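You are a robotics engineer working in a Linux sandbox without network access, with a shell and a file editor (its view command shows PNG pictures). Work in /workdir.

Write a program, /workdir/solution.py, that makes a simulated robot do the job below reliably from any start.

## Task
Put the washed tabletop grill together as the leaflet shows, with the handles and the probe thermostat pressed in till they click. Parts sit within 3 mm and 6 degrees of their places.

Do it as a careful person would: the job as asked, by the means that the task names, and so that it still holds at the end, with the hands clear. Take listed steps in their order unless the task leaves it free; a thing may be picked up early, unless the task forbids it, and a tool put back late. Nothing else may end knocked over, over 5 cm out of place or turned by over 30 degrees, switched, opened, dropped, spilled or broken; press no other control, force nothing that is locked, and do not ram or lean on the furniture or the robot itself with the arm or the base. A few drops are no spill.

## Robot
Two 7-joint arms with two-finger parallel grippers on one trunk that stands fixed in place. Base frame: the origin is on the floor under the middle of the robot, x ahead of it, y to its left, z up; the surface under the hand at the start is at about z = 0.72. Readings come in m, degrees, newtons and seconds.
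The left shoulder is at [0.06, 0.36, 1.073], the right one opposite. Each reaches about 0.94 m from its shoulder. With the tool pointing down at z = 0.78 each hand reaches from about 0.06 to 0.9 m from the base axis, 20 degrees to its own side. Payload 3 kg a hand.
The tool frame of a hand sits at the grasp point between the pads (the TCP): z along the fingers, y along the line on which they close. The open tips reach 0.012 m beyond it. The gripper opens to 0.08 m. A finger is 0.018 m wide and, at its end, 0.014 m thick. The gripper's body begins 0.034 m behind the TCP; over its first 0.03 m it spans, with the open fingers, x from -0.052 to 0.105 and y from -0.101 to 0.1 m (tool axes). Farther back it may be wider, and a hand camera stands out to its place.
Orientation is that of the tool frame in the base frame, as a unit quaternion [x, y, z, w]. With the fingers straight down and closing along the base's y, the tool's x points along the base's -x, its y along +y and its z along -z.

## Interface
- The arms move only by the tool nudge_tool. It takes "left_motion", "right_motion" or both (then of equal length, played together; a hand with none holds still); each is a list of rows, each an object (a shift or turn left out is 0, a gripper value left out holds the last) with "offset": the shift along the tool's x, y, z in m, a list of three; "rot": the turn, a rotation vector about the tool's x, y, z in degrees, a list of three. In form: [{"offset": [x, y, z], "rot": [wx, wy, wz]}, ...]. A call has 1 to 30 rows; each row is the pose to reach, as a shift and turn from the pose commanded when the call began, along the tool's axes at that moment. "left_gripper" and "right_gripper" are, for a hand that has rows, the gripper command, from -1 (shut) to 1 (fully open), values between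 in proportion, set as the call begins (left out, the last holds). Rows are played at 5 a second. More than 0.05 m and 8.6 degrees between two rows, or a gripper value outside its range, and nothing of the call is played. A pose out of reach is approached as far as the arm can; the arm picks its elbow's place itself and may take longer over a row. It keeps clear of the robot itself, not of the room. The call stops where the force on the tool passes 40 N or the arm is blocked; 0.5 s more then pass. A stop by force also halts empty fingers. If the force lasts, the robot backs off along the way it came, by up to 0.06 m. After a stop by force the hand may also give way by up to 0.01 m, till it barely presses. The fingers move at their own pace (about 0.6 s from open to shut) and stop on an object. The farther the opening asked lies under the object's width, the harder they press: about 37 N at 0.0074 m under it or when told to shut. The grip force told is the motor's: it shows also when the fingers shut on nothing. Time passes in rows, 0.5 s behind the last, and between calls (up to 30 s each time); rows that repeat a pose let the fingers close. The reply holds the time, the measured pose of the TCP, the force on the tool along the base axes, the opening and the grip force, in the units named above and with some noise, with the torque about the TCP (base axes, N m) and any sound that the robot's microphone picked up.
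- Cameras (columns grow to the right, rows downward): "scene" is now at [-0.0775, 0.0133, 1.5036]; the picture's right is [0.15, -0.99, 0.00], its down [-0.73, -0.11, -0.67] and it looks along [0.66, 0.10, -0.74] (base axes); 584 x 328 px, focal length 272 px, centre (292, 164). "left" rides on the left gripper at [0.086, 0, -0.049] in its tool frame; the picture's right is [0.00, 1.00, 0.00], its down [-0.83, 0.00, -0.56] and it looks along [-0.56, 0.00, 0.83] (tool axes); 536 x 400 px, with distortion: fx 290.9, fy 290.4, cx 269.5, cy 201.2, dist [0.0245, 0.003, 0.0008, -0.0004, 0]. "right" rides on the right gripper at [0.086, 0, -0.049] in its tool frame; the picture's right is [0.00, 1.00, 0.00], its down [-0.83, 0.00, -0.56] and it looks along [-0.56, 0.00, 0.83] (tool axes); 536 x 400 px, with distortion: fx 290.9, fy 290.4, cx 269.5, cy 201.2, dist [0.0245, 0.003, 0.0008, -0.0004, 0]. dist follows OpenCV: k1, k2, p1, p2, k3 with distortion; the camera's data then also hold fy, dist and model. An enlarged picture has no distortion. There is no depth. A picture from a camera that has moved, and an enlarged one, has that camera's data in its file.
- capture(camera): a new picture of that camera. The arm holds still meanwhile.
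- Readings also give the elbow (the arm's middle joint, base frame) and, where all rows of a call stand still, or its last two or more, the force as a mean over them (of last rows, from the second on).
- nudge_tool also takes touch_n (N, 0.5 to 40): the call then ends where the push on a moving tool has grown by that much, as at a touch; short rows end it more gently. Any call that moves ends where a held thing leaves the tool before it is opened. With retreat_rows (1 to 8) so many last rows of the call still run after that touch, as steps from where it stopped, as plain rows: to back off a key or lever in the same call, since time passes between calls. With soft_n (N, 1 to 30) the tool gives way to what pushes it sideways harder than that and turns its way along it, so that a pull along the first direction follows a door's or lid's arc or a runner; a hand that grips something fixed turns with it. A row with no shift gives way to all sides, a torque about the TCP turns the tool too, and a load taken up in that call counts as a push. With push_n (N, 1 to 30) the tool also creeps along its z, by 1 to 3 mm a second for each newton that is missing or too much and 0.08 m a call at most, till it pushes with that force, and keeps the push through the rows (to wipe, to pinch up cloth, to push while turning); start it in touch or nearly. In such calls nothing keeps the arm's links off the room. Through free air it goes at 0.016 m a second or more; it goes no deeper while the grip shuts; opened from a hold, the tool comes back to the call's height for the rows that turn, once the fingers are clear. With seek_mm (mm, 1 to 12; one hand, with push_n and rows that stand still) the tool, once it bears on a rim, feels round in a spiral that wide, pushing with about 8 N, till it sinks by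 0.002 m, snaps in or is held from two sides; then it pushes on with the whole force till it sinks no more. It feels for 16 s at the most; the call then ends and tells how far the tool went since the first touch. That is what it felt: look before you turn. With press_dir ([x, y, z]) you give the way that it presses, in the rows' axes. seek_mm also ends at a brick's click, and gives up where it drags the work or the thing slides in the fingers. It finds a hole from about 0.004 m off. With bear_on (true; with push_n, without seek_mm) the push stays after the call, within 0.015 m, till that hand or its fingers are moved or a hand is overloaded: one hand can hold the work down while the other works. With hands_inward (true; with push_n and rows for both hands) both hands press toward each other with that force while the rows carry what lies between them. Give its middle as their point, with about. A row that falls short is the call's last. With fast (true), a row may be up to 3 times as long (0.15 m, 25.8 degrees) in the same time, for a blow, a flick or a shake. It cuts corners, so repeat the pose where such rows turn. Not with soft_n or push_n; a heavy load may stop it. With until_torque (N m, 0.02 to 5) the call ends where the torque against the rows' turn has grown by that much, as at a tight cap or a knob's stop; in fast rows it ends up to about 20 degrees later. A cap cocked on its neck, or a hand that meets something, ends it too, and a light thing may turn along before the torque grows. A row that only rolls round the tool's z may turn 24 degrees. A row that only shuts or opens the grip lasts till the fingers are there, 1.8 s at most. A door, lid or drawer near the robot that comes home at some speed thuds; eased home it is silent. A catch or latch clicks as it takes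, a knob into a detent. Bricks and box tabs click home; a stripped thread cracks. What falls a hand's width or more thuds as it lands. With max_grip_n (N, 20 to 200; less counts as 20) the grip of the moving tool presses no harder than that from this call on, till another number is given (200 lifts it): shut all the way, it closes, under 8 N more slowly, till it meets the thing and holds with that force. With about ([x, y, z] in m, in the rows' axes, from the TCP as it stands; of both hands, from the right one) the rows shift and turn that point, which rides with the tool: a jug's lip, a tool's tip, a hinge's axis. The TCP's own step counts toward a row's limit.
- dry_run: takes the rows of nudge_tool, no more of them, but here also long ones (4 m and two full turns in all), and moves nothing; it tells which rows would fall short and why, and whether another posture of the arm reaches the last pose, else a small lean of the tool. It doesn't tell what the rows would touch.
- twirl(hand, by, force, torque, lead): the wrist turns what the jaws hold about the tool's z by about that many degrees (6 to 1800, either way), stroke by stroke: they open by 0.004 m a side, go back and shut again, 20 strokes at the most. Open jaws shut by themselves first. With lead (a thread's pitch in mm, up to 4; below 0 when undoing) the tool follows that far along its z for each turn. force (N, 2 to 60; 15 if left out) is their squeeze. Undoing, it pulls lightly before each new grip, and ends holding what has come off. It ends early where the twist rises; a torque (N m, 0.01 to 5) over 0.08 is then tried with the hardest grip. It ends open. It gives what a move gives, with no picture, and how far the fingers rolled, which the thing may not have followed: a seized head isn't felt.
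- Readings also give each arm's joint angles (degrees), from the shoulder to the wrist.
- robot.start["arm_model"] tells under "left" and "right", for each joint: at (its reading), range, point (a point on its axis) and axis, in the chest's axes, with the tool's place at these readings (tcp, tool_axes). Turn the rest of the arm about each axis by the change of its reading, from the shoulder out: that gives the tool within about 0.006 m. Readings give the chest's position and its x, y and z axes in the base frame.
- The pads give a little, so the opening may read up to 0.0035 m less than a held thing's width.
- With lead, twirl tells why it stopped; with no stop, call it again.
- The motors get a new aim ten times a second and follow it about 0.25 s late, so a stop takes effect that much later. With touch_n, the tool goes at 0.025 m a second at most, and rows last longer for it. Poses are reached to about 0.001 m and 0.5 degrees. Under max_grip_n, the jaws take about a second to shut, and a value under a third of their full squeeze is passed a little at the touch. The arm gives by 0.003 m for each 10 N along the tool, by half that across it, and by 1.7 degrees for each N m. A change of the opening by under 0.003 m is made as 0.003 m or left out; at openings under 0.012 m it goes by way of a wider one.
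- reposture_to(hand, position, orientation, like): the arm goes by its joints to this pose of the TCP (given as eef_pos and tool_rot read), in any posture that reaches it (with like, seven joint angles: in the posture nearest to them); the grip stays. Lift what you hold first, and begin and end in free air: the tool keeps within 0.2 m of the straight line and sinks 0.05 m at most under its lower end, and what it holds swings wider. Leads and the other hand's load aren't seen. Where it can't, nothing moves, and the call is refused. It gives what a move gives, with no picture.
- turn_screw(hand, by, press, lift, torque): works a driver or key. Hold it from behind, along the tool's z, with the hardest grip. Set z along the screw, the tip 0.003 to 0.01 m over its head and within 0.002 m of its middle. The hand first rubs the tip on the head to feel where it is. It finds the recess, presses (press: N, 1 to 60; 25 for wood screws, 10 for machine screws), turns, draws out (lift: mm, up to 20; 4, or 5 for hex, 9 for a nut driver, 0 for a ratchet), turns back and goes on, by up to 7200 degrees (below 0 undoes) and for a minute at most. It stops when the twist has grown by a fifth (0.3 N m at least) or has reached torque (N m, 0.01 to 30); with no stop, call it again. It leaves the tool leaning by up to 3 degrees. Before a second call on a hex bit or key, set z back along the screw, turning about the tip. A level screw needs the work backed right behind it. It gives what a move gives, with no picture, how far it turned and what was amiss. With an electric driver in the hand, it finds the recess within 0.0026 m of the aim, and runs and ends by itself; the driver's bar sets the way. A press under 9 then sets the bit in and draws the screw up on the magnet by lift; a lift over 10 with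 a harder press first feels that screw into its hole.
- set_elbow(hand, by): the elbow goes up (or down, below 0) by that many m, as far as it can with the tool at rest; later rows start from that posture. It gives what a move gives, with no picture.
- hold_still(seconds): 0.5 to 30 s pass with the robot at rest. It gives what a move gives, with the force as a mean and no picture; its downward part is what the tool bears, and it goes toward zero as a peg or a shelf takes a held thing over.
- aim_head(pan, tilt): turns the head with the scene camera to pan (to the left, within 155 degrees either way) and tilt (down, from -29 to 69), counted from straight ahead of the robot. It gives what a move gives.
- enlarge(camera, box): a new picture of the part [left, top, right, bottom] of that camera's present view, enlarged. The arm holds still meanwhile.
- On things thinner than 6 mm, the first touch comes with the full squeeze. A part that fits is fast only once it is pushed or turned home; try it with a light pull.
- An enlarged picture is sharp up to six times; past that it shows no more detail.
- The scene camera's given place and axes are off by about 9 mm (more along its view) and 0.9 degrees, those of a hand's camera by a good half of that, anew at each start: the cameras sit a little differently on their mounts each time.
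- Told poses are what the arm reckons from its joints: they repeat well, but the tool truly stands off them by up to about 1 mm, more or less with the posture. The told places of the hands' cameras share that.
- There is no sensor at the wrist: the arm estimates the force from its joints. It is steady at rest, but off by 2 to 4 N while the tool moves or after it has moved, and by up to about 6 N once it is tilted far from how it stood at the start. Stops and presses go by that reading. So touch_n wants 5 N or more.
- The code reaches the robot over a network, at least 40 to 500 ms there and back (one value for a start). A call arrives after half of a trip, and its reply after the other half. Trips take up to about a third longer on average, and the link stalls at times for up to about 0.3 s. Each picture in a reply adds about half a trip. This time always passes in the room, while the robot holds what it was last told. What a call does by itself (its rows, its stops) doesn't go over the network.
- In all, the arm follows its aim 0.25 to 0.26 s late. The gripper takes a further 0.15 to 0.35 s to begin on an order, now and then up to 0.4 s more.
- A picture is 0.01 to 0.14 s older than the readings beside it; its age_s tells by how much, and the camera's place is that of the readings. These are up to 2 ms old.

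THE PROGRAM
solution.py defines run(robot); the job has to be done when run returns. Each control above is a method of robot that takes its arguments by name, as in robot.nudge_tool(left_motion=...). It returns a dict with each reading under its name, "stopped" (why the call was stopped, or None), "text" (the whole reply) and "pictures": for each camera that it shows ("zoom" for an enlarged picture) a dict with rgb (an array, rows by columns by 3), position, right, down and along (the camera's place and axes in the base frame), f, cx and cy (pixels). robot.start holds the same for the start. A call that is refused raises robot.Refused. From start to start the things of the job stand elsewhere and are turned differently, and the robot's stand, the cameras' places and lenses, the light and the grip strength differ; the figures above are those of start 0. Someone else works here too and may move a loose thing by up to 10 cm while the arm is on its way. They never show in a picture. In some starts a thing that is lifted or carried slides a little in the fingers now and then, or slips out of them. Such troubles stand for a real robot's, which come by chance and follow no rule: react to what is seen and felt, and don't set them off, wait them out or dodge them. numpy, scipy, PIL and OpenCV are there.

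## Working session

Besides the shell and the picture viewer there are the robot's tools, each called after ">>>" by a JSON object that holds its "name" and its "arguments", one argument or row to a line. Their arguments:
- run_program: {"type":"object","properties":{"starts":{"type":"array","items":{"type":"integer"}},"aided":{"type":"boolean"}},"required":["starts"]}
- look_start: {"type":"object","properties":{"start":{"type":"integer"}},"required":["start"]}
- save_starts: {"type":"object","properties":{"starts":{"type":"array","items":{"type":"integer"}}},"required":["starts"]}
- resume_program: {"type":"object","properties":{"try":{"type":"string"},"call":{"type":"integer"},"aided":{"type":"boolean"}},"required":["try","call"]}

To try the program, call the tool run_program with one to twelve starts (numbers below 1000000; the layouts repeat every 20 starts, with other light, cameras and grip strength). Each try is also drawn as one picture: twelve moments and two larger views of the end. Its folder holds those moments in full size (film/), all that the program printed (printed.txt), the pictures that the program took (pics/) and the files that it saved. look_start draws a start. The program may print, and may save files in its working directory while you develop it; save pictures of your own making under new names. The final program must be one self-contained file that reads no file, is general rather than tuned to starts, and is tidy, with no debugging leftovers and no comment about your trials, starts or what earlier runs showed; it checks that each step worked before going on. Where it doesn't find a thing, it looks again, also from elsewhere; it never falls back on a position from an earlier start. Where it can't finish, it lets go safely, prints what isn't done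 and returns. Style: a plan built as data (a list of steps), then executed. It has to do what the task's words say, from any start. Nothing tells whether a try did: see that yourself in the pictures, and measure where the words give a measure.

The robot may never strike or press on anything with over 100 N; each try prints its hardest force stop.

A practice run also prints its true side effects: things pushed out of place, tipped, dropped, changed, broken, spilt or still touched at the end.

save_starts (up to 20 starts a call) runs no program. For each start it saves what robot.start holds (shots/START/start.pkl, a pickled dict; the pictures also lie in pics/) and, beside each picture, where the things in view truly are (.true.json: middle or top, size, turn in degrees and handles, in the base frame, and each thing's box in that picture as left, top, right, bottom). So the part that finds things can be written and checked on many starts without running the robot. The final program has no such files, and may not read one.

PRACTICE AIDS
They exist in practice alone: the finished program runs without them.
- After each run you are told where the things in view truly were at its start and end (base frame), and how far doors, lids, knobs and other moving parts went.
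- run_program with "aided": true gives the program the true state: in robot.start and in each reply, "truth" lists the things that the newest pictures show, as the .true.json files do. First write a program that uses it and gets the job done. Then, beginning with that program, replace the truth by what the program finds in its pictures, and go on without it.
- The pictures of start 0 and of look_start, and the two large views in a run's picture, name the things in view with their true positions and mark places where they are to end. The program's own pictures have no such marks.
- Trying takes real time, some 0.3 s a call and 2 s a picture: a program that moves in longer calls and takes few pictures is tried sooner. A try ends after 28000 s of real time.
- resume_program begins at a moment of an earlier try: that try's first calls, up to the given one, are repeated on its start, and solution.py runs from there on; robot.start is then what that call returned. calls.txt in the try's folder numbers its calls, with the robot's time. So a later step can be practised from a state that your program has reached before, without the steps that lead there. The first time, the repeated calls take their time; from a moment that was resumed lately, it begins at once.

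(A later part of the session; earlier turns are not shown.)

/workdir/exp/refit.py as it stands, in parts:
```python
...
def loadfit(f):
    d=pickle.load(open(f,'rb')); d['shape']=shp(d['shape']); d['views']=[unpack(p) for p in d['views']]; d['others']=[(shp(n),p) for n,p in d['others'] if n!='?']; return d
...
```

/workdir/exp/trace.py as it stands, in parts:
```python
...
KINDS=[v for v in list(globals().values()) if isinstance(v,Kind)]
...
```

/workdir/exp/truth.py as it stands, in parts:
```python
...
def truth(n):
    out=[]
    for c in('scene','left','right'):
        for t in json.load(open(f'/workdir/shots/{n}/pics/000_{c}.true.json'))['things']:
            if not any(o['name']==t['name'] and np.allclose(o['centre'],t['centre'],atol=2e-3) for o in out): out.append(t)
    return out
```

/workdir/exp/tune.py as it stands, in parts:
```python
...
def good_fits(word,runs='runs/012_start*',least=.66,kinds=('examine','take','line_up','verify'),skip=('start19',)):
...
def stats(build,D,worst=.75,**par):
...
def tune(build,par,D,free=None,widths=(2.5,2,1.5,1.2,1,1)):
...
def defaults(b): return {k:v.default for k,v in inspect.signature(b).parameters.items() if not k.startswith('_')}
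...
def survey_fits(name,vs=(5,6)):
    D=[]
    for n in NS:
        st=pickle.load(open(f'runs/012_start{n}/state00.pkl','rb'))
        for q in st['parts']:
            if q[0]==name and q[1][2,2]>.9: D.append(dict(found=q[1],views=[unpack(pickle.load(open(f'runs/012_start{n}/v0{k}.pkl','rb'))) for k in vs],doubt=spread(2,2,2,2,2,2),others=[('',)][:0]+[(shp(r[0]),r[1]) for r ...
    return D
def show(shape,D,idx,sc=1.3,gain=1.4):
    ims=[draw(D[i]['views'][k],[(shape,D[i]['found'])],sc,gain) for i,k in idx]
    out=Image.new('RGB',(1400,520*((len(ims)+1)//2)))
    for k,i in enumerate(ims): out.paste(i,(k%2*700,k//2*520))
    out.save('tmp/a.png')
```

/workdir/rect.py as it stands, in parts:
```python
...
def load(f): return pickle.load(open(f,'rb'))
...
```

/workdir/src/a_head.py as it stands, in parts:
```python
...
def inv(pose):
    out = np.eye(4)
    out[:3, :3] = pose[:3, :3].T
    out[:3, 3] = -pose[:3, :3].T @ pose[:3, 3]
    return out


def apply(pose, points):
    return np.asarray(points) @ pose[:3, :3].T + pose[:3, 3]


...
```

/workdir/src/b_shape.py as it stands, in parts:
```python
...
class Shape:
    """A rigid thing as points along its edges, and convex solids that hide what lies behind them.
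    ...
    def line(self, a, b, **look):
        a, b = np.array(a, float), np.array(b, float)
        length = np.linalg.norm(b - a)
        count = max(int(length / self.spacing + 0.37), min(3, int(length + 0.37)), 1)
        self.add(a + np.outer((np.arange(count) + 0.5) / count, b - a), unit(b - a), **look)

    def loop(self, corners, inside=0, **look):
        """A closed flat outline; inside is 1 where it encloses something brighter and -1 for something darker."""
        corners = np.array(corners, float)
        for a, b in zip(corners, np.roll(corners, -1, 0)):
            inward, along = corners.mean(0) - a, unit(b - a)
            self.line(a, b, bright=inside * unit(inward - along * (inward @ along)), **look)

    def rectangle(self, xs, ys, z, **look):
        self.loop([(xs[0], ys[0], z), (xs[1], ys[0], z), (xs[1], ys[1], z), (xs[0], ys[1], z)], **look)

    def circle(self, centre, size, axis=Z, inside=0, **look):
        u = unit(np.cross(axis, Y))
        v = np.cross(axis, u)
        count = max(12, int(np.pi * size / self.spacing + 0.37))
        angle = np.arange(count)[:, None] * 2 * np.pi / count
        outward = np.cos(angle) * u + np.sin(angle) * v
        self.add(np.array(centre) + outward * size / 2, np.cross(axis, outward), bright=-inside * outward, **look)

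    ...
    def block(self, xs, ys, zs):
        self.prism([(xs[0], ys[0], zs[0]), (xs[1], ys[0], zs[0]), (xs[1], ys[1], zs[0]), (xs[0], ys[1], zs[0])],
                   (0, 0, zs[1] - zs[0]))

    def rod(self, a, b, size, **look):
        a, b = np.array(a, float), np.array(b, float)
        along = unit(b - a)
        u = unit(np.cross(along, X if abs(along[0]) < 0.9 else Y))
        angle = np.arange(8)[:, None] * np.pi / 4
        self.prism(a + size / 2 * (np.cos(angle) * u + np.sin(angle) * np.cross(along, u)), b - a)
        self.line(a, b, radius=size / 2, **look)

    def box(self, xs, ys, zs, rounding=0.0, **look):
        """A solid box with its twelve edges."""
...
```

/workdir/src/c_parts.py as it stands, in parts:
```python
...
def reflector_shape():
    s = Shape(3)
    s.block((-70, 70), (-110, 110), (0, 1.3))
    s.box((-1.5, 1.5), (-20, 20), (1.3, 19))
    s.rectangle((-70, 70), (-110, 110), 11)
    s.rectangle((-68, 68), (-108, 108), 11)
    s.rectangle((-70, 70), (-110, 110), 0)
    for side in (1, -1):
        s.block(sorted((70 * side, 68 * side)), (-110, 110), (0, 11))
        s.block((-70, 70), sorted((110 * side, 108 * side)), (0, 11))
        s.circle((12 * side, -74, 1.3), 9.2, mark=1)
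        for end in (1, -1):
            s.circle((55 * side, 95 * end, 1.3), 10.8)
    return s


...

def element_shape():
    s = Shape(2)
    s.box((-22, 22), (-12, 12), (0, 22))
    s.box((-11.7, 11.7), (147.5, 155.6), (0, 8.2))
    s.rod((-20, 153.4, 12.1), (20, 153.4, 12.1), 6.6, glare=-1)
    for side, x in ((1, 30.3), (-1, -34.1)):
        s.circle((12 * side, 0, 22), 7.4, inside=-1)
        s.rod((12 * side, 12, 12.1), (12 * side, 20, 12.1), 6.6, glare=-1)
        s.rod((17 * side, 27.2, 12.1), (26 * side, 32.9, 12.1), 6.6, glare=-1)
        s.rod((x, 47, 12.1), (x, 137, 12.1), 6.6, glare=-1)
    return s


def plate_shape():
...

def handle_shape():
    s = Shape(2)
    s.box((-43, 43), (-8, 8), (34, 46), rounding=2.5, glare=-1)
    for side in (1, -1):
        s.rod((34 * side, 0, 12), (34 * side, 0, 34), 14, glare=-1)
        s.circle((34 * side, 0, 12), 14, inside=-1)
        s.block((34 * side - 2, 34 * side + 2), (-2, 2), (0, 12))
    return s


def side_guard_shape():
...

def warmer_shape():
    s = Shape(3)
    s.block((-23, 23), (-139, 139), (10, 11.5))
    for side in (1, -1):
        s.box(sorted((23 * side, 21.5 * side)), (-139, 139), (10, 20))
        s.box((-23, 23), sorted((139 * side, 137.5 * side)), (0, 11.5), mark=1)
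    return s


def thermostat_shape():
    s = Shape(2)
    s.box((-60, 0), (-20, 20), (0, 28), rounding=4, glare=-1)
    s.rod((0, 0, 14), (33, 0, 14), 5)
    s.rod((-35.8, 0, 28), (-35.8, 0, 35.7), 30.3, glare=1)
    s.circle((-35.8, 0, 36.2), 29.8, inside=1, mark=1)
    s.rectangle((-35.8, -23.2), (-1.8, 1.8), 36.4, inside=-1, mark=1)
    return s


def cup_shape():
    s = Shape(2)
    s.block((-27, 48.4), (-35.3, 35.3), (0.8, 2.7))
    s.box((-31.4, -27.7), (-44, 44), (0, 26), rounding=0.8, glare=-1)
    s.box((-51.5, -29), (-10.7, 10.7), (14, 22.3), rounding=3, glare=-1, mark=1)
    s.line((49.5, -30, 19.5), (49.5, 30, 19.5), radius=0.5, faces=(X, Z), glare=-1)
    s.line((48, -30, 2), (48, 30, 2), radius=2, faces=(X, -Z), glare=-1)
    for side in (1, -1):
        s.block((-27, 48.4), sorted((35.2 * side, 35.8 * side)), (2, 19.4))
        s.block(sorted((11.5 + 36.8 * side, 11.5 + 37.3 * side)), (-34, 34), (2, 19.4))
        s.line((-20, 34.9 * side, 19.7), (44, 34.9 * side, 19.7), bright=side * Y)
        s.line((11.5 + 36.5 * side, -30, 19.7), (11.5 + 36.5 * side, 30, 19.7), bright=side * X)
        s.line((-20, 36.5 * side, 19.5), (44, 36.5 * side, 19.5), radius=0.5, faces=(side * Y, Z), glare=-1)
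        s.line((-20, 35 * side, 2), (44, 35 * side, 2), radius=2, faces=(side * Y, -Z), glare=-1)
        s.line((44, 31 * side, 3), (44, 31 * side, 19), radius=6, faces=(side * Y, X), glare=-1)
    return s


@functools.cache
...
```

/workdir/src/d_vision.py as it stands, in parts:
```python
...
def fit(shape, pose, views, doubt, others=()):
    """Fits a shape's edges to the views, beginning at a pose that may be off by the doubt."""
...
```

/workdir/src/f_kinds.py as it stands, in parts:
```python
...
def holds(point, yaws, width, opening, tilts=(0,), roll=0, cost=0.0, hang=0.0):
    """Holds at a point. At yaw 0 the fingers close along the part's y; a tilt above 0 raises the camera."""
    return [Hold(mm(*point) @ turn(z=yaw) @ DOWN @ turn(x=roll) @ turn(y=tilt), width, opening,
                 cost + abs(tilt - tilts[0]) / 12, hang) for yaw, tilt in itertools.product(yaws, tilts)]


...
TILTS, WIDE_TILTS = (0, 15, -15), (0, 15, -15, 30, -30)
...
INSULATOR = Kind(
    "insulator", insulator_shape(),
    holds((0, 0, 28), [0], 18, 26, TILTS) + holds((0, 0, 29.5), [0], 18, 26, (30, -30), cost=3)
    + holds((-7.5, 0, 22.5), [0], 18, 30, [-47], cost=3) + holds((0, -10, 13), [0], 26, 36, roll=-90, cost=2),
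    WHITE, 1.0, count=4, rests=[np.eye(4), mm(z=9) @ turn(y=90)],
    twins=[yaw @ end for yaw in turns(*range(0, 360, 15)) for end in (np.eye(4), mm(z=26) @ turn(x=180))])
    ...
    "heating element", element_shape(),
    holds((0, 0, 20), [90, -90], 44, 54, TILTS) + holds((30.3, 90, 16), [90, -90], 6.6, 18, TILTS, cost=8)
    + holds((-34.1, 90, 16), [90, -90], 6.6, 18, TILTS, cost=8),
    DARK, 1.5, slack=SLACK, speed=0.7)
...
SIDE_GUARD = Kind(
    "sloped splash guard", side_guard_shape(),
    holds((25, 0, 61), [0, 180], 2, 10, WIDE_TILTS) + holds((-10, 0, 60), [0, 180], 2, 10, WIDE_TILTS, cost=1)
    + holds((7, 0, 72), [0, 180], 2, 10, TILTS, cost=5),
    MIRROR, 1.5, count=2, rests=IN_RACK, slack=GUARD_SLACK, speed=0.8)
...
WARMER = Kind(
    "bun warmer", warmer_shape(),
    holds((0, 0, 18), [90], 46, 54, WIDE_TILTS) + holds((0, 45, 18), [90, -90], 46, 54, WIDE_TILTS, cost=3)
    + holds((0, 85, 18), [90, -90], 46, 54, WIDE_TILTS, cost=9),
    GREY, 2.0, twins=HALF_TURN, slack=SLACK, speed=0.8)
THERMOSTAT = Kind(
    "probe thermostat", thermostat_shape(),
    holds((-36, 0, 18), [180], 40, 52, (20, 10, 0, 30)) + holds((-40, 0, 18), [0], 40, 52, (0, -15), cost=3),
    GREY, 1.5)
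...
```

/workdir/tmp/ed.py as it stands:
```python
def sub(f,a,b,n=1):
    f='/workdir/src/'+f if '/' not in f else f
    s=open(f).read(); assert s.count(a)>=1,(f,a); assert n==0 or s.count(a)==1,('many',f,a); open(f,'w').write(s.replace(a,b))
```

View /workdir/tmp/a.png

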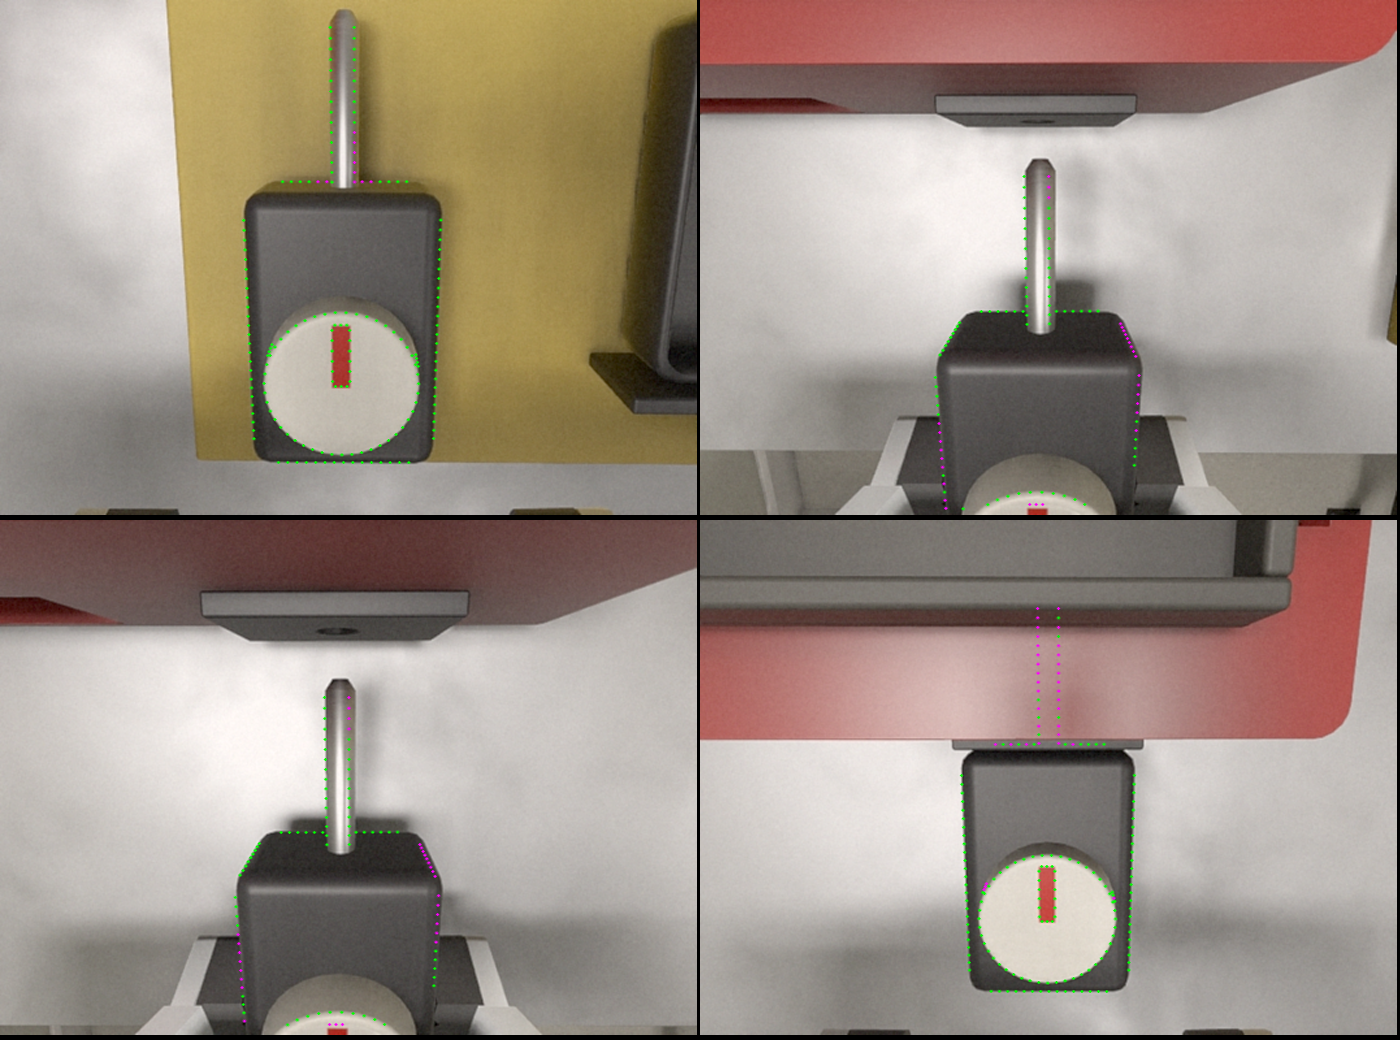

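```bash
cd /workdir && cat > tmp/a3.py <<'E'
from exp.tune import *
def th(L=60,w=20,h=28,r=4.5,pz=14,pd=6,dx=-36,dd=30.3,dz=36,dt=29.8,m0=-36,m1=-23.4,mw=1.7):
    s = Shape(2)
    s.box((-L, 0), (-w, w), (0, h), rounding=r, glare=-1)
    s.rod((0, 0, pz), (33, 0, pz), pd)
    s.rod((dx, 0, h), (dx, 0, dz-.5), dd, glare=1)
    s.circle((dx, 0, dz), dt, inside=1, mark=1)
    s.rectangle((m0, m1), (-mw, mw), dz+.2, inside=-1, mark=1)
    return s
F=[f for f in good_fits('thermostat') if 'examine' not in f]; D=[loadfit(f) for f in F]
D2=D+survey_fits('probe thermostat')
p=tune(th,defaults(th),D2,[k for k in defaults(th) if k not in('pz','h')],widths=(2,1.5,1.2,1,1)); stats(th,D,.7,**p)
def cup(px0=-31.4,px1=-27.7,pw=44,pz0=0,pz1=26,kx=-51.5,kw=10.7,kz0=14,kz1=22.3,kr=3,xb=49.5,wo=36.5,wi=34.9,zt=19.7,xi0=-25,xi1=48,zb=2,wb=35):
    s = Shape(2)
    s.block((-27, 48.4), (-35.3, 35.3), (0.8, 2.7))
    s.box((px0, px1), (-pw, pw), (pz0, pz1), rounding=0.8, glare=-1)
    s.box((kx, -29), (-kw, kw), (kz0, kz1), rounding=kr, glare=-1, mark=1)
    s.line((xb, -30, zt-.2), (xb, 30, zt-.2), radius=0.5, faces=(X, Z), glare=-1)
    s.line((xb-1.5, -30, zb), (xb-1.5, 30, zb), radius=2, faces=(X, -Z), glare=-1)
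    for side in (1, -1):
        s.block((-27, 48.4), sorted((35.2 * side, 35.8 * side)), (2, 19.4))
        s.block(sorted((11.5 + 36.8 * side, 11.5 + 37.3 * side)), (-34, 34), (2, 19.4))
        s.line((-20, wi * side, zt), (44, wi * side, zt), bright=side * Y)
        x=xi1 if side>0 else xi0
        s.line((x, -30, zt), (x, 30, zt), bright=side * X)
        s.line((-20, wo * side, zt-.2), (44, wo * side, zt-.2), radius=0.5, faces=(side * Y, Z), glare=-1)
        s.line((-20, wb * side, zb), (44, wb * side, zb), radius=2, faces=(side * Y, -Z), glare=-1)
        s.line((44, 31 * side, 3), (44, 31 * side, 19), radius=6, faces=(side * Y, X), glare=-1)
    return s
F=good_fits('cup',least=.6); D=[loadfit(f) for f in F]; S=survey_fits('grease cup')
p=tune(cup,defaults(cup),D+S,[k for k in defaults(cup) if k not in('pz1','px0')],widths=(4,3,2,2,1.5,1.2,1,1)); stats(cup,D+S,.72,**p)
print([round(fit(cup(**p),d['found'],d['views'],d['doubt'],d['others']).score,2) for d in S], [f[9:] for f in F])
show(cup(**p),D,[(i,0) for i,f in enumerate(F) if any(k in f for k in('16/f002','15/f209','15/f212','7/f002'))])
E
OMP_NUM_THREADS=1 ./py tmp/a3.py
```

```text
L=59.65(0.2), w=19.82, r=4.64(0.3), pd=4.83, dx=-35.65(0.1), dd=30.03(0.3), dz=36.28(0.2), dt=29.77, m0=-35.75(0.2), m1=-23.39(0.2), mw=1.69
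score mean 0.827 min 0.75 n 7
  [-55, -14, 5]..[-55, 14, 5] r4.63617         share 0.016 hit 0.00 clear 0.01
  [-5, -15, 6]..[-5, -15, 22] r4.63617         share 0.049 hit 0.26 clear 0.75
  [-5, 15, 6]..[-5, 15, 22] r4.63617           share 0.049 hit 0.61 clear 0.97
px1=-27.62, pw=43.63, pz0=-0.51(0.4), kx=-51.87, kw=10.81, kz0=16.04(0.6), kz1=22.09(0.3), kr=3.12(0.6), xb=49.88, wo=36.47, wi=35.08, zt=19.75(0.1), xi0=-24.64, xi1=48.40, zb=4.53(0.6), wb=35.00
score mean 0.811 min 0.66 n 25
  [-28, -42, 0]..[-28, 42, 0] r0.8             share 0.043 hit 0.56 clear 0.74
  [-31, -42, 25]..[-31, 42, 25] r0.8           share 0.118 hit 0.71 clear 0.79
  [-28, -42, 25]..[-28, 42, 25] r0.8           share 0.025 hit 0.41 clear 0.56
  [-48, 8, 19]..[-33, 8, 19] r3.12466          share 0.014 hit 0.65 clear 0.71
  [-19, 35, 20]..[43, 35, 20] r0               share 0.097 hit 0.67 clear 0.80
  [48, -29, 20]..[48, 29, 20] r0               share 0.074 hit 0.66 clear 0.83
  [-19, -35, 20]..[43, -35, 20] r0             share 0.094 hit 0.71 clear 0.93
  [-25, -29, 20]..[-25, 29, 20] r0             share 0.091 hit 0.69 clear 0.81
[np.float64(0.81), np.float64(0.77), np.float64(0.8), np.float64(0.74), np.float64(0.8), np.float64(0.9), np.float64(0.77), np.float64(0.93), np.float64(0.75), np.float64(0.66), np.float64(0.83)] ['start11/f002_examine_cup.pkl', 'start15/f209_take_cup.pkl', 'start15/f212_line_up_cup.pkl', 'start15/f215_line_up_cup.pkl', 'start15/f221_examine_cup.pkl', 'start15/f222_examine_cup.pkl', 'start16/f002_examine_cup.pkl', 'start4/f002_examine_cup.pkl', 'start7/f002_examine_cup.pkl', 'start9/f194_take_cup.pkl', 'start9/f197_line_up_cup.pkl', 'start9/f201_line_up_cup.pkl', 'start9/f207_examine_cup.pkl', 'start9/f208_examine_cup.pkl']
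```

View /workdir/tmp/a.png

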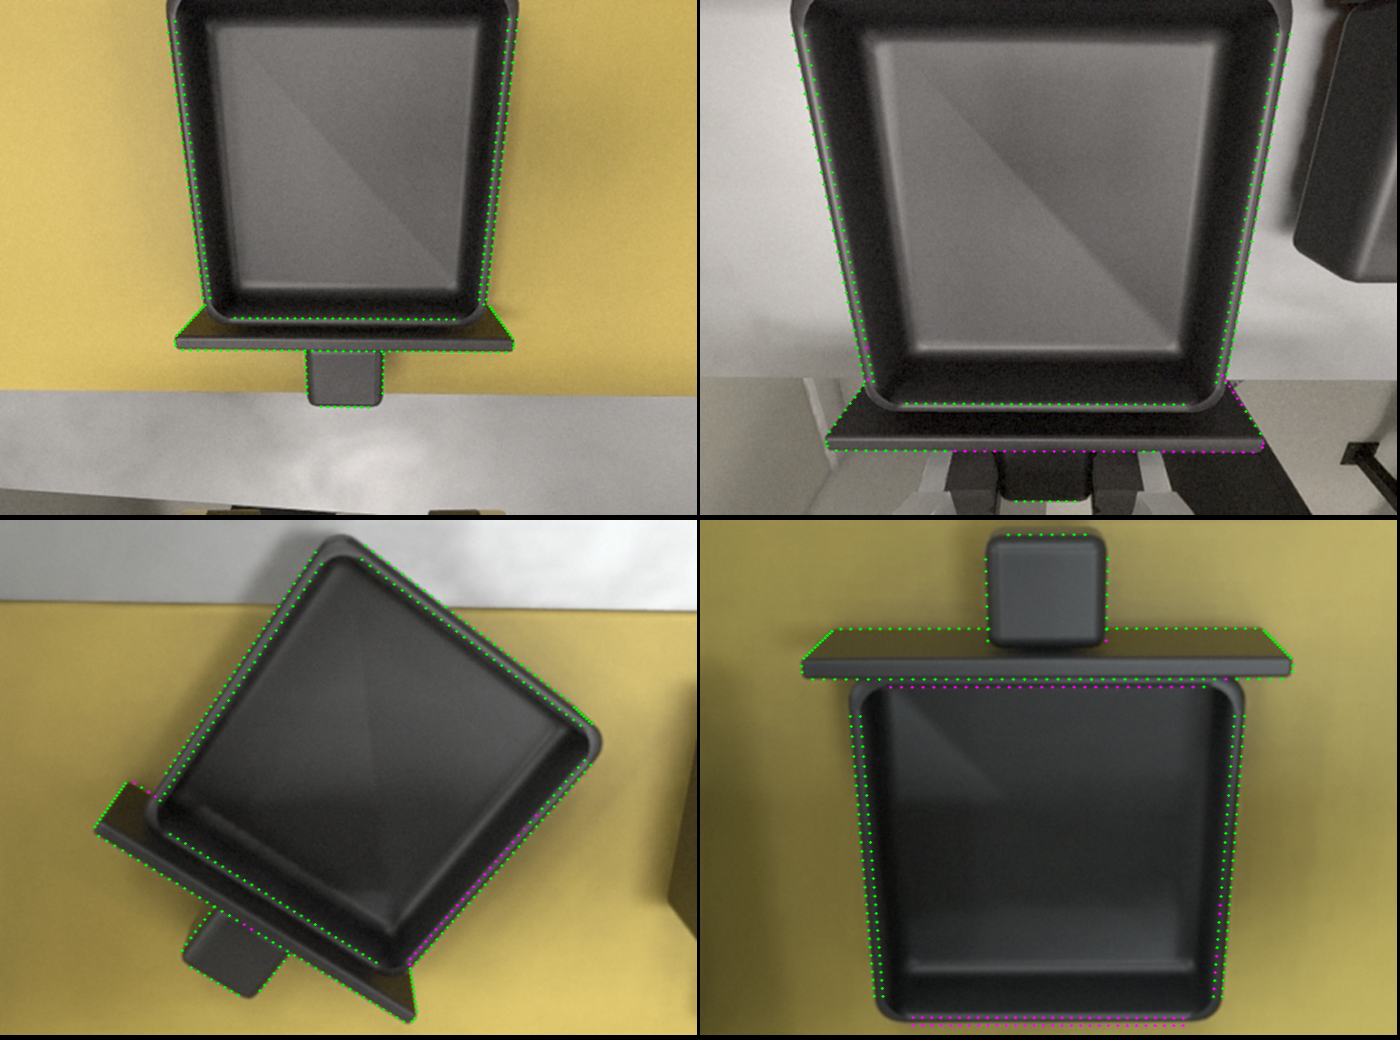

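```bash
cd /workdir && python3 - <<'E'
s=open('tmp/a3.py').read()
a=s.index('def cup'); b=s.index("F=good_fits('cup'")
open('tmp/a4.py','w').write('from exp.tune import *\n'+s[a:b]+'''
F=good_fits('cup',least=.6); D0=[loadfit(f) for f in F]+survey_fits('grease cup')
for init in (dict(),dict(xb=49,xi1=47.5,xi0=-25.5,zt=18.5,pz1=26),dict(xb=49.5,xi1=48,xi0=-25,zt=21.5)):
    D=[dict(d) for d in D0]
    p=tune(cup,{**defaults(cup),**init},D,[k for k in defaults(cup) if k not in('pz0','px0')],widths=(4,3,3,2,2,2,1.5,1.2,1,1)); stats(cup,D,.0,**p)
def refl(a=70,b=110,t=2,h=11,f=1.3,tw=1.5,tl=20,th=19,hd=10.8,pd=9.2):
    s = Shape(3)
    s.block((-a, a), (-b, b), (0, f))
    s.box((-tw, tw), (-tl, tl), (f, th))
    s.rectangle((-a, a), (-b, b), h)
    s.rectangle((-a+t, a-t), (-b+t, b-t), h)
    s.rectangle((-a, a), (-b, b), 0)
    for side in (1, -1):
        s.block(sorted((a * side, (a-t) * side)), (-b, b), (0, h))
        s.block((-a, a), sorted((b * side, (b-t) * side)), (0, h))
        s.circle((12 * side, -74, f), pd, mark=1)
        for end in (1, -1):
            s.circle((55 * side, 95 * end, f), hd)
    return s
D=[loadfit(f) for f in good_fits('reflector')]+survey_fits('heat reflector',(1,2))
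p=tune(refl,defaults(refl),D); stats(refl,D,.72,**p)
def chute(a=9,b=20,ia=5.3,ib=16.3,t=24,ba=5.1,bb=13,ua=7,ub=15):
    s = Shape(1.5)
    s.block((-a, a), (-b, b), (t, 26))
    s.block((-ba, ba), (-bb, bb), (0, t))
    s.rectangle((-a, a), (-b, b), 26, inside=1)
    s.rectangle((-ia, ia), (-ib, ib), 26, inside=-1)
    s.rectangle((-a, a), (-b, b), t)
    s.rectangle((-ba, ba), (-bb, bb), 0)
    for i, j in itertools.product((1, -1), repeat=2):
        s.line((ba * i, bb * j, 0), (ua * i, ub * j, t))
    return s
D=[loadfit(f) for f in good_fits('chute')]+survey_fits('grease chute')
p=tune(chute,defaults(chute),D); stats(chute,D,.72,**p)
''')
E
OMP_NUM_THREADS=1 ./py tmp/a4.py
```

```text
px1=-27.58, pw=43.61, pz1=25.99(0.3), kx=-51.83, kw=10.80, kz0=16.12(0.6), kz1=22.08(0.4), kr=3.06(0.6), xb=49.90, wo=36.47, wi=35.07, zt=19.78(0.3), xi0=-24.61, xi1=48.42, zb=4.34(0.6), wb=34.94(0.1)
score mean 0.808 min 0.64 n 25
px1=-27.58, pw=43.60, pz1=25.97(0.3), kx=-51.83, kw=10.80, kz0=16.07(0.6), kz1=22.06(0.4), kr=3.07(0.6), xb=49.91, wo=36.47, wi=35.07, zt=19.74(0.3), xi0=-24.62, xi1=48.38, zb=4.53(0.6), wb=35.00
score mean 0.808 min 0.64 n 25
px1=-27.64, pw=43.40, pz1=26.41(0.3), kx=-51.95, kw=10.80, kz0=13.98(0.7), kz1=23.21(0.5), kr=4.94(0.7), xb=49.67, wo=35.76, wi=36.20, zt=20.98(0.3), xi0=-24.14, xi1=48.35, zb=3.00(0.6), wb=34.85(0.1)
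score mean 0.783 min 0.59 n 25
a=70.06, b=110.09, t=2.16, h=10.80, f=1.54(0.1), tw=1.58, tl=19.68, th=18.70(0.1), hd=10.10(0.2), pd=8.45(0.2)
score mean 0.852 min 0.76 n 56
  [-1, -20, 19]..[1, -20, 19] r0               share 0.006 hit 0.71 clear 0.83
  [-1, 20, 2]..[1, 20, 2] r0                   share 0.004 hit 0.56 clear 0.67
  [2, -18, 19]..[2, 18, 19] r0                 share 0.021 hit 0.70 clear 0.95
  [-66, -108, 11]..[66, -108, 11] r0           share 0.065 hit 0.70 clear 0.93
  [-68, 106, 11]..[-68, -106, 11] r0           share 0.122 hit 0.64 clear 0.94
  [-69, -110, 0]..[69, -110, 0] r0             share 0.028 hit 0.65 clear 0.99
  [69, 110, 0]..[-69, 110, 0] r0               share 0.010 hit 0.63 clear 0.98
a=9.06, b=20.02, ia=5.27, ib=16.29, t=23.96, ba=5.09, bb=13.02, ua=6.99, ub=15.04
score mean 0.855 min 0.68 n 55
  [4, 13, 0]..[-4, 13, 0] r0                   share 0.009 hit 0.52 clear 0.72
```

```bash
cd /workdir && cat > tmp/e1.py <<'E'
exec(open('tmp/ed.py').read())
f='src/c_parts.py'
s=open(f).read()
def swap(name,new):
    global s
    a=s.index('def %s('%name); b=s.index('\n\n\n',a); s=s[:a]+new.strip('\n')+s[b:]
swap('element_shape','''
def element_shape():
    s = Shape(2)
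    s.box((-22, 22), (-12, 12), (0, 22))
    s.box((-12, 12), (150, 156), (0, 8.7))
    s.rod((-22, 153, 12.4), (22, 153, 12.4), 6.6, glare=-1)
    for side in (1, -1):
        s.circle((12 * side, 0, 22), 7.4, inside=-1)
        s.rod((12 * side, 12, 12.4), (12 * side, 20, 12.4), 6.6, glare=-1)
        s.rod((17 * side, 27, 12.4), (26 * side, 32.8, 12.4), 6.6, glare=-1)
        s.rod((34 * side, 45, 12.4), (34 * side, 141, 12.4), 6.6, glare=-1)
    return s
''')
swap('warmer_shape','''
def warmer_shape():
    s = Shape(3)
    s.block((-23, 23), (-139, 139), (10, 11.7))
    for side in (1, -1):
        s.box(sorted((23 * side, 21.1 * side)), (-139, 139), (10, 20))
        s.block((-23, 23), sorted((138.8 * side, 137 * side)), (0, 11.7))
        s.loop([(x, 138.8 * side, z) for x, z in ((-23, 0), (-23, 11.7), (23, 11.7), (23, 0))], mark=1)
    return s
''')
swap('thermostat_shape','''
def thermostat_shape():
    s = Shape(2)
    s.box((-59.7, 0), (-19.8, 19.8), (0, 28), rounding=4.6, glare=-1)
    s.rod((0, 0, 14), (33, 0, 14), 5)
    s.rod((-35.8, 0, 28), (-35.8, 0, 35.6), 30.3, glare=1)
    s.circle((-35.8, 0, 36.1), 29.8, inside=1, mark=1)
    s.rectangle((-35.8, -23.4), (-1.7, 1.7), 36.3, inside=-1, mark=1)
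    return s
''')
swap('handle_shape','''
def handle_shape():
    s = Shape(2)
    s.box((-42.8, 42.8), (-7.9, 7.9), (34, 46), rounding=3, glare=-1)
    for side in (1, -1):
        s.rod((34 * side, 0, 11.6), (34 * side, 0, 34), 13.4, glare=-1)
        s.circle((34 * side, 0, 11.6), 13.4, inside=-1)
        s.block((34 * side - 2, 34 * side + 2), (-2, 2), (0, 12))
    return s
''')
swap('cup_shape','''
def cup_shape():
    s = Shape(2)
    s.block((-27, 48.4), (-35.3, 35.3), (0.8, 2.7))
    s.box((-31.4, -27.6), (-43.7, 43.7), (0, 26), rounding=0.8, glare=-1)
    s.box((-51.8, -29), (-10.8, 10.8), (15.5, 22.1), rounding=3, glare=-1, mark=1)
    s.line((49.8, -30, 19.5), (49.8, 30, 19.5), radius=0.5, faces=(X, Z), glare=-1)
    s.line((48.3, -30, 4), (48.3, 30, 4), radius=2, faces=(X, -Z), glare=-1)
    for side in (1, -1):
        s.block((-27, 48.4), sorted((35.3 * side, 35.8 * side)), (2, 19.4))
        s.block(sorted((11.9 + 36.8 * side, 11.9 + 37.3 * side)), (-34, 34), (2, 19.4))
        s.line((-20, 35 * side, 19.7), (44, 35 * side, 19.7), bright=side * Y)
        s.line((11.9 + 36.5 * side, -30, 19.7), (11.9 + 36.5 * side, 30, 19.7), bright=side * X)
        s.line((-20, 36.5 * side, 19.5), (44, 36.5 * side, 19.5), radius=0.5, faces=(side * Y, Z), glare=-1)
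        s.line((-20, 35 * side, 4), (44, 35 * side, 4), radius=2, faces=(side * Y, -Z), glare=-1)
        s.line((44, 31 * side, 3), (44, 31 * side, 19), radius=6, faces=(side * Y, X), glare=-1)
    return s
''')
s=s.replace("s.circle((12 * side, -74, 1.3), 9.2, mark=1)","s.circle((12 * side, -74, 1.5), 8.6, mark=1)").replace("s.circle((55 * side, 95 * end, 1.3), 10.8)","s.circle((55 * side, 95 * end, 1.5), 10.2)").replace("s.box((-1.5, 1.5), (-20, 20), (1.3, 19))","s.box((-1.5, 1.5), (-19.8, 19.8), (1.5, 18.8))").replace("s.block((-70, 70), (-110, 110), (0, 1.3))","s.block((-70, 70), (-110, 110), (0, 1.5))")
open(f,'w').write(s)
sub('src/f_kinds.py','''holds((0, 0, 20), [90, -90], 44, 54, TILTS) + holds((30.3, 90, 16), [90, -90], 6.6, 18, TILTS, cost=8)
    + holds((-34.1, 90, 16), [90, -90], 6.6, 18, TILTS, cost=8),''','''holds((0, 0, 20), [90, -90], 44, 54, TILTS)
    + [hold for x in (34, -34) for hold in holds((x, 90, 16), [90, -90], 6.6, 18, TILTS, cost=8)],''')
E
python3 tmp/e1.py; ls runs/012_start9 | grep -v '^f[0-9]\|^v[0-9]\|^state'; ls runs/*.* runs/012_start9/film 2>/dev/null | head -30; cat runs/012_start9/printed.txt | head
```

```text
calls.txt
film
film.png
log.txt
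pics
printed.txt
solution.py
trouble0213.jpg
trouble0346.jpg
runs/012_start9/film:
00_0s.png
01_27s.png
02_77s.png
03_134s.png
04_172s.png
05_222s.png
06_313s.png
07_391s.png
08_485s.png
09_600s.png
10_823s.png
11_924s.png
```

```bash
cd /workdir && for n in 5 7 9 15 17; do echo == $n; awk '/^STEP 10/{p=1} /^STEP 14/{p=0} p' runs/012_start$n/log.txt | grep "TAKE\|INSERT\|ISAT\|TROUBLE\|STEP" | cut -c1-150 | sed 's/  */ /g'; done
```

```text
== 5
STEP 10 sloped splash guard call 274 t 586 real 1068
 TAKE sloped splash guard left hold 0 slack 0 at [136.4 2.4 4.9 3.3 -3.2 -88.5] to [ 5. 129. 44. 0. 0. 0.]
 INSERT True off [ 0.6 -0.4 0.2] clicked False
 ISAT True [-0.1 -0.3 0.2 0.2 0.6 0. ]
 ISAT True [-0.1 -0.3 0.2 0.2 0.6 0. ]
STEP 11 sloped splash guard call 297 t 633 real 1125
 TAKE sloped splash guard right hold 5 slack 4 at [161.4 3.3 5. 3.6 -3.2 -88.4] to [ 5. -129. 44. 0. 0. 0.]
 INSERT True off [-0.1 0.4 0.5] clicked False
 ISAT True [-0. 0.5 0.5 -0.9 -0.3 0.1]
 ISAT True [-0. 0.5 0.5 -0.9 -0.3 0.1]
STEP 12 long splash guard call 320 t 678 real 1186
 TAKE long splash guard right hold 0 slack 0 at [186.3 2.8 5.3 3.5 -3.5 -88.6] to [89.5 0. 44. 0. 0. 90. ]
 INSERT True off [-0. -0.3 13. ] clicked False
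 ISAT False [-0.4 2.9 -3.1 -0.9 0. 0.1]
 ISAT True [-0.2 -0.5 -0.3 -6. 0.1 -0. ]
STEP 13 bun warmer call 351 t 735 real 1239
== 7
STEP 10 sloped splash guard call 325 t 610 real 1064
 TAKE sloped splash guard left hold 0 slack 0 at [151.3 -0.7 5.6 3.3 -3.6 -93.1] to [ 5. 129. 44. 0. 0. 0.]
 INSERT True off [ 0. -0.4 1. ] clicked False
 ISAT True [0.1 0.2 0.6 4. 0.2 0. ]
 ISAT True [0.1 0.2 0.6 4. 0.2 0. ]
STEP 11 sloped splash guard call 351 t 655 real 1127
 TAKE sloped splash guard left hold 0 slack -4 at [175.4 -1.7 5.6 2.8 -2.8 -93.2] to [ 5. -129. 44. 0. 0. 0.]
 INSERT True off [ 0.1 -0.7 0.5] clicked False
 ISAT True [-0. 0.4 0.3 -0.1 -0.2 0.1]
 ISAT True [-0. 0.4 0.3 -0.1 -0.2 0.1]
STEP 12 long splash guard call 374 t 693 real 1187
 TAKE long splash guard left hold 0 slack 0 at [201.4 -3.7 5.7 -3.8 -3.6 86.7] to [89.5 0. 44. 0. 0. 90. ]
 INSERT True off [ 0.9 -0.4 1.8] clicked False
 ISAT True [ 0.1 -1.1 0.3 0.3 -0. 0. ]
 ISAT True [ 0.1 -1.1 0.3 0.3 -0. 0. ]
STEP 13 bun warmer call 395 t 724 real 1218
 TAKE bun warmer right hold 0 slack 0 at [ -0.5 -447.7 7.7 -0.5 0.5 89.9] to [43. 0. 96. 0. 0. 0.]
 INSERT True off [ 0.2 0.5 -0.4] clicked False
 ISAT True [ 1.4 1.1 -0.1 0.3 -0.8 0.3]
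 ISAT True [ 1.4 1.1 -0.1 0.3 -0.8 0.3]
== 9
STEP 10 sloped splash guard call 292 t 570 real 977
 TAKE sloped splash guard left hold 0 slack 0 at [147.4 -27.9 5. 3.1 -3.2 -96.8] to [ 5. 129. 44. 0. 0. 0.]
 INSERT True off [-0.3 0.2 0.7] clicked False
 ISAT True [-0.3 -0.2 -0.3 0. 0. -0.1]
 ISAT True [-0.3 -0.2 -0.3 0. 0. -0.1]
STEP 11 sloped splash guard call 316 t 615 real 1027
 TAKE sloped splash guard left hold 0 slack -4 at [171.9 -31.2 4.9 2.9 -2.9 -96.8] to [ 5. -129. 44. 0. 0. 0.]
 INSERT True off [0.7 0.4 1.1] clicked False
 ISAT True [ 0.2 0.3 0.2 0.1 -0. -0. ]
 ISAT True [ 0.2 0.3 0.2 0.1 -0. -0. ]
STEP 12 long splash guard call 339 t 654 real 1086
 TAKE long splash guard left hold 0 slack 0 at [197.3 -34.5 5.2 -3.5 -3.3 83.1] to [89.5 0. 44. 0. 0. 90. ]
 TROUBLE Lost('the long splash guard is not free to be grasped') call 345
 TAKE long splash guard left hold 1 slack -16 at [200. -35. 4.5 7. 6.3 83. ] to [89.5 0. 44. 0. 0. 90. ]
 INSERT True off [ 0.1 -0.3 -0.2] clicked False
 ISAT True [-0.4 -0.9 -0.3 -0.7 -0.3 -0. ]
 ISAT True [-0.4 -0.9 -0.3 -0.7 -0.3 -0. ]
STEP 13 bun warmer call 374 t 719 real 1164
 TAKE bun warmer right hold 2 slack 0 at [ 1.6 -447.3 5.1 0.2 0.2 -89.9] to [43. 0. 96. 0. 0. 0.]
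 INSERT True off [ 0.2 1.1 -0.2] clicked False
 ISAT True [-0.4 1.4 -0.1 0.2 -0.8 0.2]
 ISAT True [-0.4 1.4 -0.1 0.2 -0.8 0.2]
== 15
STEP 10 sloped splash guard call 319 t 644 real 1102
 TAKE sloped splash guard left hold 0 slack 0 at [140.1 39.8 5.8 2.9 -3.2 -88.2] to [ 5. 129. 44. 0. 0. 0.]
 INSERT True off [0.9 0.1 0.4] clicked False
 ISAT True [-0.1 -0.1 0.3 1.4 0.3 -0.1]
 ISAT True [-0.1 -0.1 0.3 1.4 0.3 -0.1]
STEP 11 sloped splash guard call 344 t 692 real 1152
 TAKE sloped splash guard left hold 0 slack 0 at [164.8 41. 5.8 3.3 -2.8 -88. ] to [ 5. -129. 44. 0. 0. 0.]
 INSERT True off [ 0.4 -0.4 0.1] clicked False
 ISAT True [ 0.2 0. 0.8 3.4 0. -0.2]
 ISAT True [ 0.2 0. 0.8 3.4 0. -0.2]
STEP 12 long splash guard call 366 t 732 real 1215
 TAKE long splash guard left hold 0 slack 0 at [189.7 41. 6.3 4.2 -4.3 -88.2] to [89.5 0. 44. 0. 0. 90. ]
 INSERT True off [0.9 0.1 1.2] clicked False
 ISAT True [ 0.3 1. -0.4 -2.9 -0.2 -0. ]
 ISAT True [ 0.3 1. -0.4 -2.9 -0.2 -0. ]
STEP 13 bun warmer call 393 t 776 real 1261
 TAKE bun warmer right hold 0 slack 0 at [ -12.4 -507.2 2.2 1.3 -0.8 -60.6] to [ -12.4 -507.4 2.2 0.8 -1.5 -120.6]
 INSERT True off [ 0.2 -0. -0.3] clicked False
 ISAT False [-0.1 -0.5 -0.4 -2.1 0.1 0.5]
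 ISAT False [-0.8 -0.7 0.2 -2.5 -0.7 0.4]
 TAKE bun warmer left hold 4 slack 0 at [ -12.7 -506.5 2.4 -1.4 0.7 -120.3] to [43. 0. 96. 0. 0. 0.]
 INSERT True off [ 0.3 -0.2 0.9] clicked False
 ISAT True [ 0. 0.6 1.2 0.1 0.7 -0.5]
 ISAT True [ 0. 0.6 1.2 0.1 0.7 -0.5]
== 17
STEP 10 sloped splash guard call 337 t 617 real 1055
 TAKE sloped splash guard left hold 0 slack -4 at [151.2 -43.4 3.6 2.8 -3. -93.8] to [ 5. 129. 44. 0. 0. 0.]
 INSERT True off [ 0.2 -0.4 1.2] clicked False
 ISAT True [-0. -0.4 1.1 -3.7 0.7 0.2]
 ISAT True [-0. -0.4 1.1 -3.7 0.7 0.2]
STEP 11 sloped splash guard call 359 t 656 real 1118
 TAKE sloped splash guard left hold 0 slack 0 at [176.5 -44.9 3.6 3.1 -3.3 -93.6] to [ 5. -129. 44. 0. 0. 0.]
 TROUBLE Lost('the sloped splash guard is not free to be grasped') call 364
 TAKE sloped splash guard left hold 0 slack 0 at [ 78.4 19.9 65.9 -1.3 1.7 -89.8] to [ 5. -129. 44. 0. 0. 0.]
 TROUBLE Trouble('the sloped splash guard cannot be made out in the fingers') call 430
 TAKE sloped splash guard left hold 10 slack 0 at [ 3.5 118.2 64.8 -2.9 -0.9 -0. ] to [ 5. -129. 44. 0. 0. 0.]
 INSERT True off [ 0.1 0.2 -5.6] clicked False
 ISAT True [-0.1 2. -1.3 -2.5 -0.4 2.4]
 ISAT True [-0.1 2. -1.3 -2.5 -0.4 2.4]
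STEP 12 long splash guard call 463 t 958 real 1493
 TAKE long splash guard left hold 0 slack 0 at [202.4 -47.1 4. -4.5 -3.8 86.1] to [89.5 0. 44. 0. 0. 90. ]
 TROUBLE Lost('the long splash guard is not where it was') call 467
 TAKE long splash guard left hold 1 slack -20 at [202.9 -47.2 3.4 7.9 7.3 86.3] to [89.5 0. 44. 0. 0. 90. ]
 INSERT True off [-0.5 0.6 0.8] clicked False
 ISAT True [-0.1 1.4 0.4 -2.4 0.2 -0.1]
 ISAT True [-0.1 1.4 0.4 -2.4 0.2 -0.1]
STEP 13 bun warmer call 501 t 1021 real 1580
```

```bash
cd /workdir
cat > tmp/b1.py <<'E'
from exp.tune import *
from exp.truth import truth
for n in (2,4,8,5,17,7,11):
    d=f'runs/012_start{n}'; T=truth(n); H=pickle.load(open(d+'/state00.pkl','rb'))['housing']; s=''
    for f in sorted(glob.glob(d+'/*examine*.pkl')):
        r=loadfit(f); k=next(k for k in KINDS if k.shape is r['shape'])
        if k not in(INSULATOR,WARMER,THERMOSTAT,SIDE_GUARD): continue
        g=fit(k.shape,r['found'],r['views'],r['doubt'],r['others']); m=apply(g.pose,k.shape.middle)
        ok=any(t['name']==k.name and np.linalg.norm(m-t['centre'])<.008 for t in T)
        if g.score>.6 or ok: s+=' %s%s%s:%.2f/%d(%d,%d,%d)'%(f.split('/')[-1][1:4],k.name.split()[-1][:1],'+' if ok else '',g.score,g.count,*(apply(inv(H),m)*1000))
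    print(n,s)
E
OMP_NUM_THREADS=1 ./py tmp/b1.py
```

```text
2  002w+:0.89/932(15,-493,13) 004i+:0.66/192(-71,-177,10) 065i+:0.85/180(-70,-176,8) 066i+:0.81/179(-70,-176,9) 067i+:0.83/180(-70,-176,8) 069i+:0.83/181(-70,-176,8) 070i+:0.84/181(-70,-176,8) 072i+:0.83/180(-70,-176,8) 078i+:0.84/179(-70,-176,8) 080i+:0.83/181(-70,-176,8) 088i+:0.85/179(-70,-176,8) 093i+:0.83/179(-70,-176,8) 097i+:0.63/183(-70,-177,9) 098i:0.68/99(226,-3,45) 102i+:0.83/180(-70,-176,8) 108i:0.80/98(209,-203,71) 110i+:0.85/181(-70,-176,8) 115i+:0.65/180(-69,-176,6) 118i:0.63/147(-89,-2,66) 120i+:0.61/190(-71,-176,11) 122i:0.81/98(230,26,49)
4  003w+:0.86/931(8,-457,17) 060i+:0.73/212(77,-181,9) 062i+:0.73/212(77,-181,10) 063i+:0.72/212(77,-181,10) 065i+:0.72/212(77,-181,10) 069i+:0.70/212(77,-181,9) 070i+:0.73/211(77,-181,9) 071i+:0.71/191(77,-181,10) 073i+:0.64/211(76,-180,10)
8  003i:0.60/180(-58,-183,-2) 061i+:0.56/193(-61,-178,12)
5  002w+:0.84/1030(-44,-503,13) 151w+:0.87/1030(-44,-503,12) 152w+:0.84/1030(-44,-503,13) 153w+:0.90/1030(-44,-503,12) 154w:0.62/1030(-83,-516,12) 155w+:0.87/1030(-44,-503,13) 156w+:0.89/1030(-44,-503,12) 157w:0.62/1030(-23,-496,13) 158w+:0.86/1030(-44,-503,12) 160w+:0.90/1029(-44,-503,12) 162w+:0.89/1028(-44,-503,12) 163w+:0.90/1009(-44,-503,12)
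17  143g:0.93/443(183,-46,37) 144g:0.89/444(182,-46,38) 145g:0.64/26(79,50,36) 146g:0.89/442(182,-46,38) 182w+:0.84/1032(-52,-512,9) 183w+:0.77/1029(-52,-512,8) 185w+:0.87/1032(-52,-512,10) 186w:0.63/1032(-33,-520,10) 187w+:0.82/1032(-52,-512,9) 188w:0.64/1031(-35,-519,10) 189w+:0.85/1032(-52,-512,10) 190w:0.62/1029(-4,-530,8) 191w+:0.86/1032(-52,-512,9) 192w:0.62/1031(-28,-521,10) 193w+:0.89/1032(-52,-512,11) 194w:0.64/1030(-31,-520,9) 195w+:0.88/1032(-52,-512,10) 197w+:0.84/1029(-52,-512,9) 199w+:0.89/1030(-52,-512,10)
7  003w+:0.83/932(0,-447,17) 177t:0.79/382(-59,-271,23) 179t:0.83/382(-59,-271,23) 181t:0.87/382(-60,-271,23) 183t:0.87/382(-59,-271,23) 185t:0.75/382(-59,-271,23) 187t:0.91/382(-59,-271,23) 189t:0.73/383(-59,-271,23) 191t:0.87/382(-60,-271,23) 193t:0.84/382(-59,-271,23) 195t:0.82/382(-59,-271,23) 197t:0.86/382(-60,-271,23) 199t:0.62/381(-60,-271,24)
11  003w+:0.92/931(29,-455,14) 038i:0.89/223(54,95,54) 039i:0.92/223(54,95,54)
```

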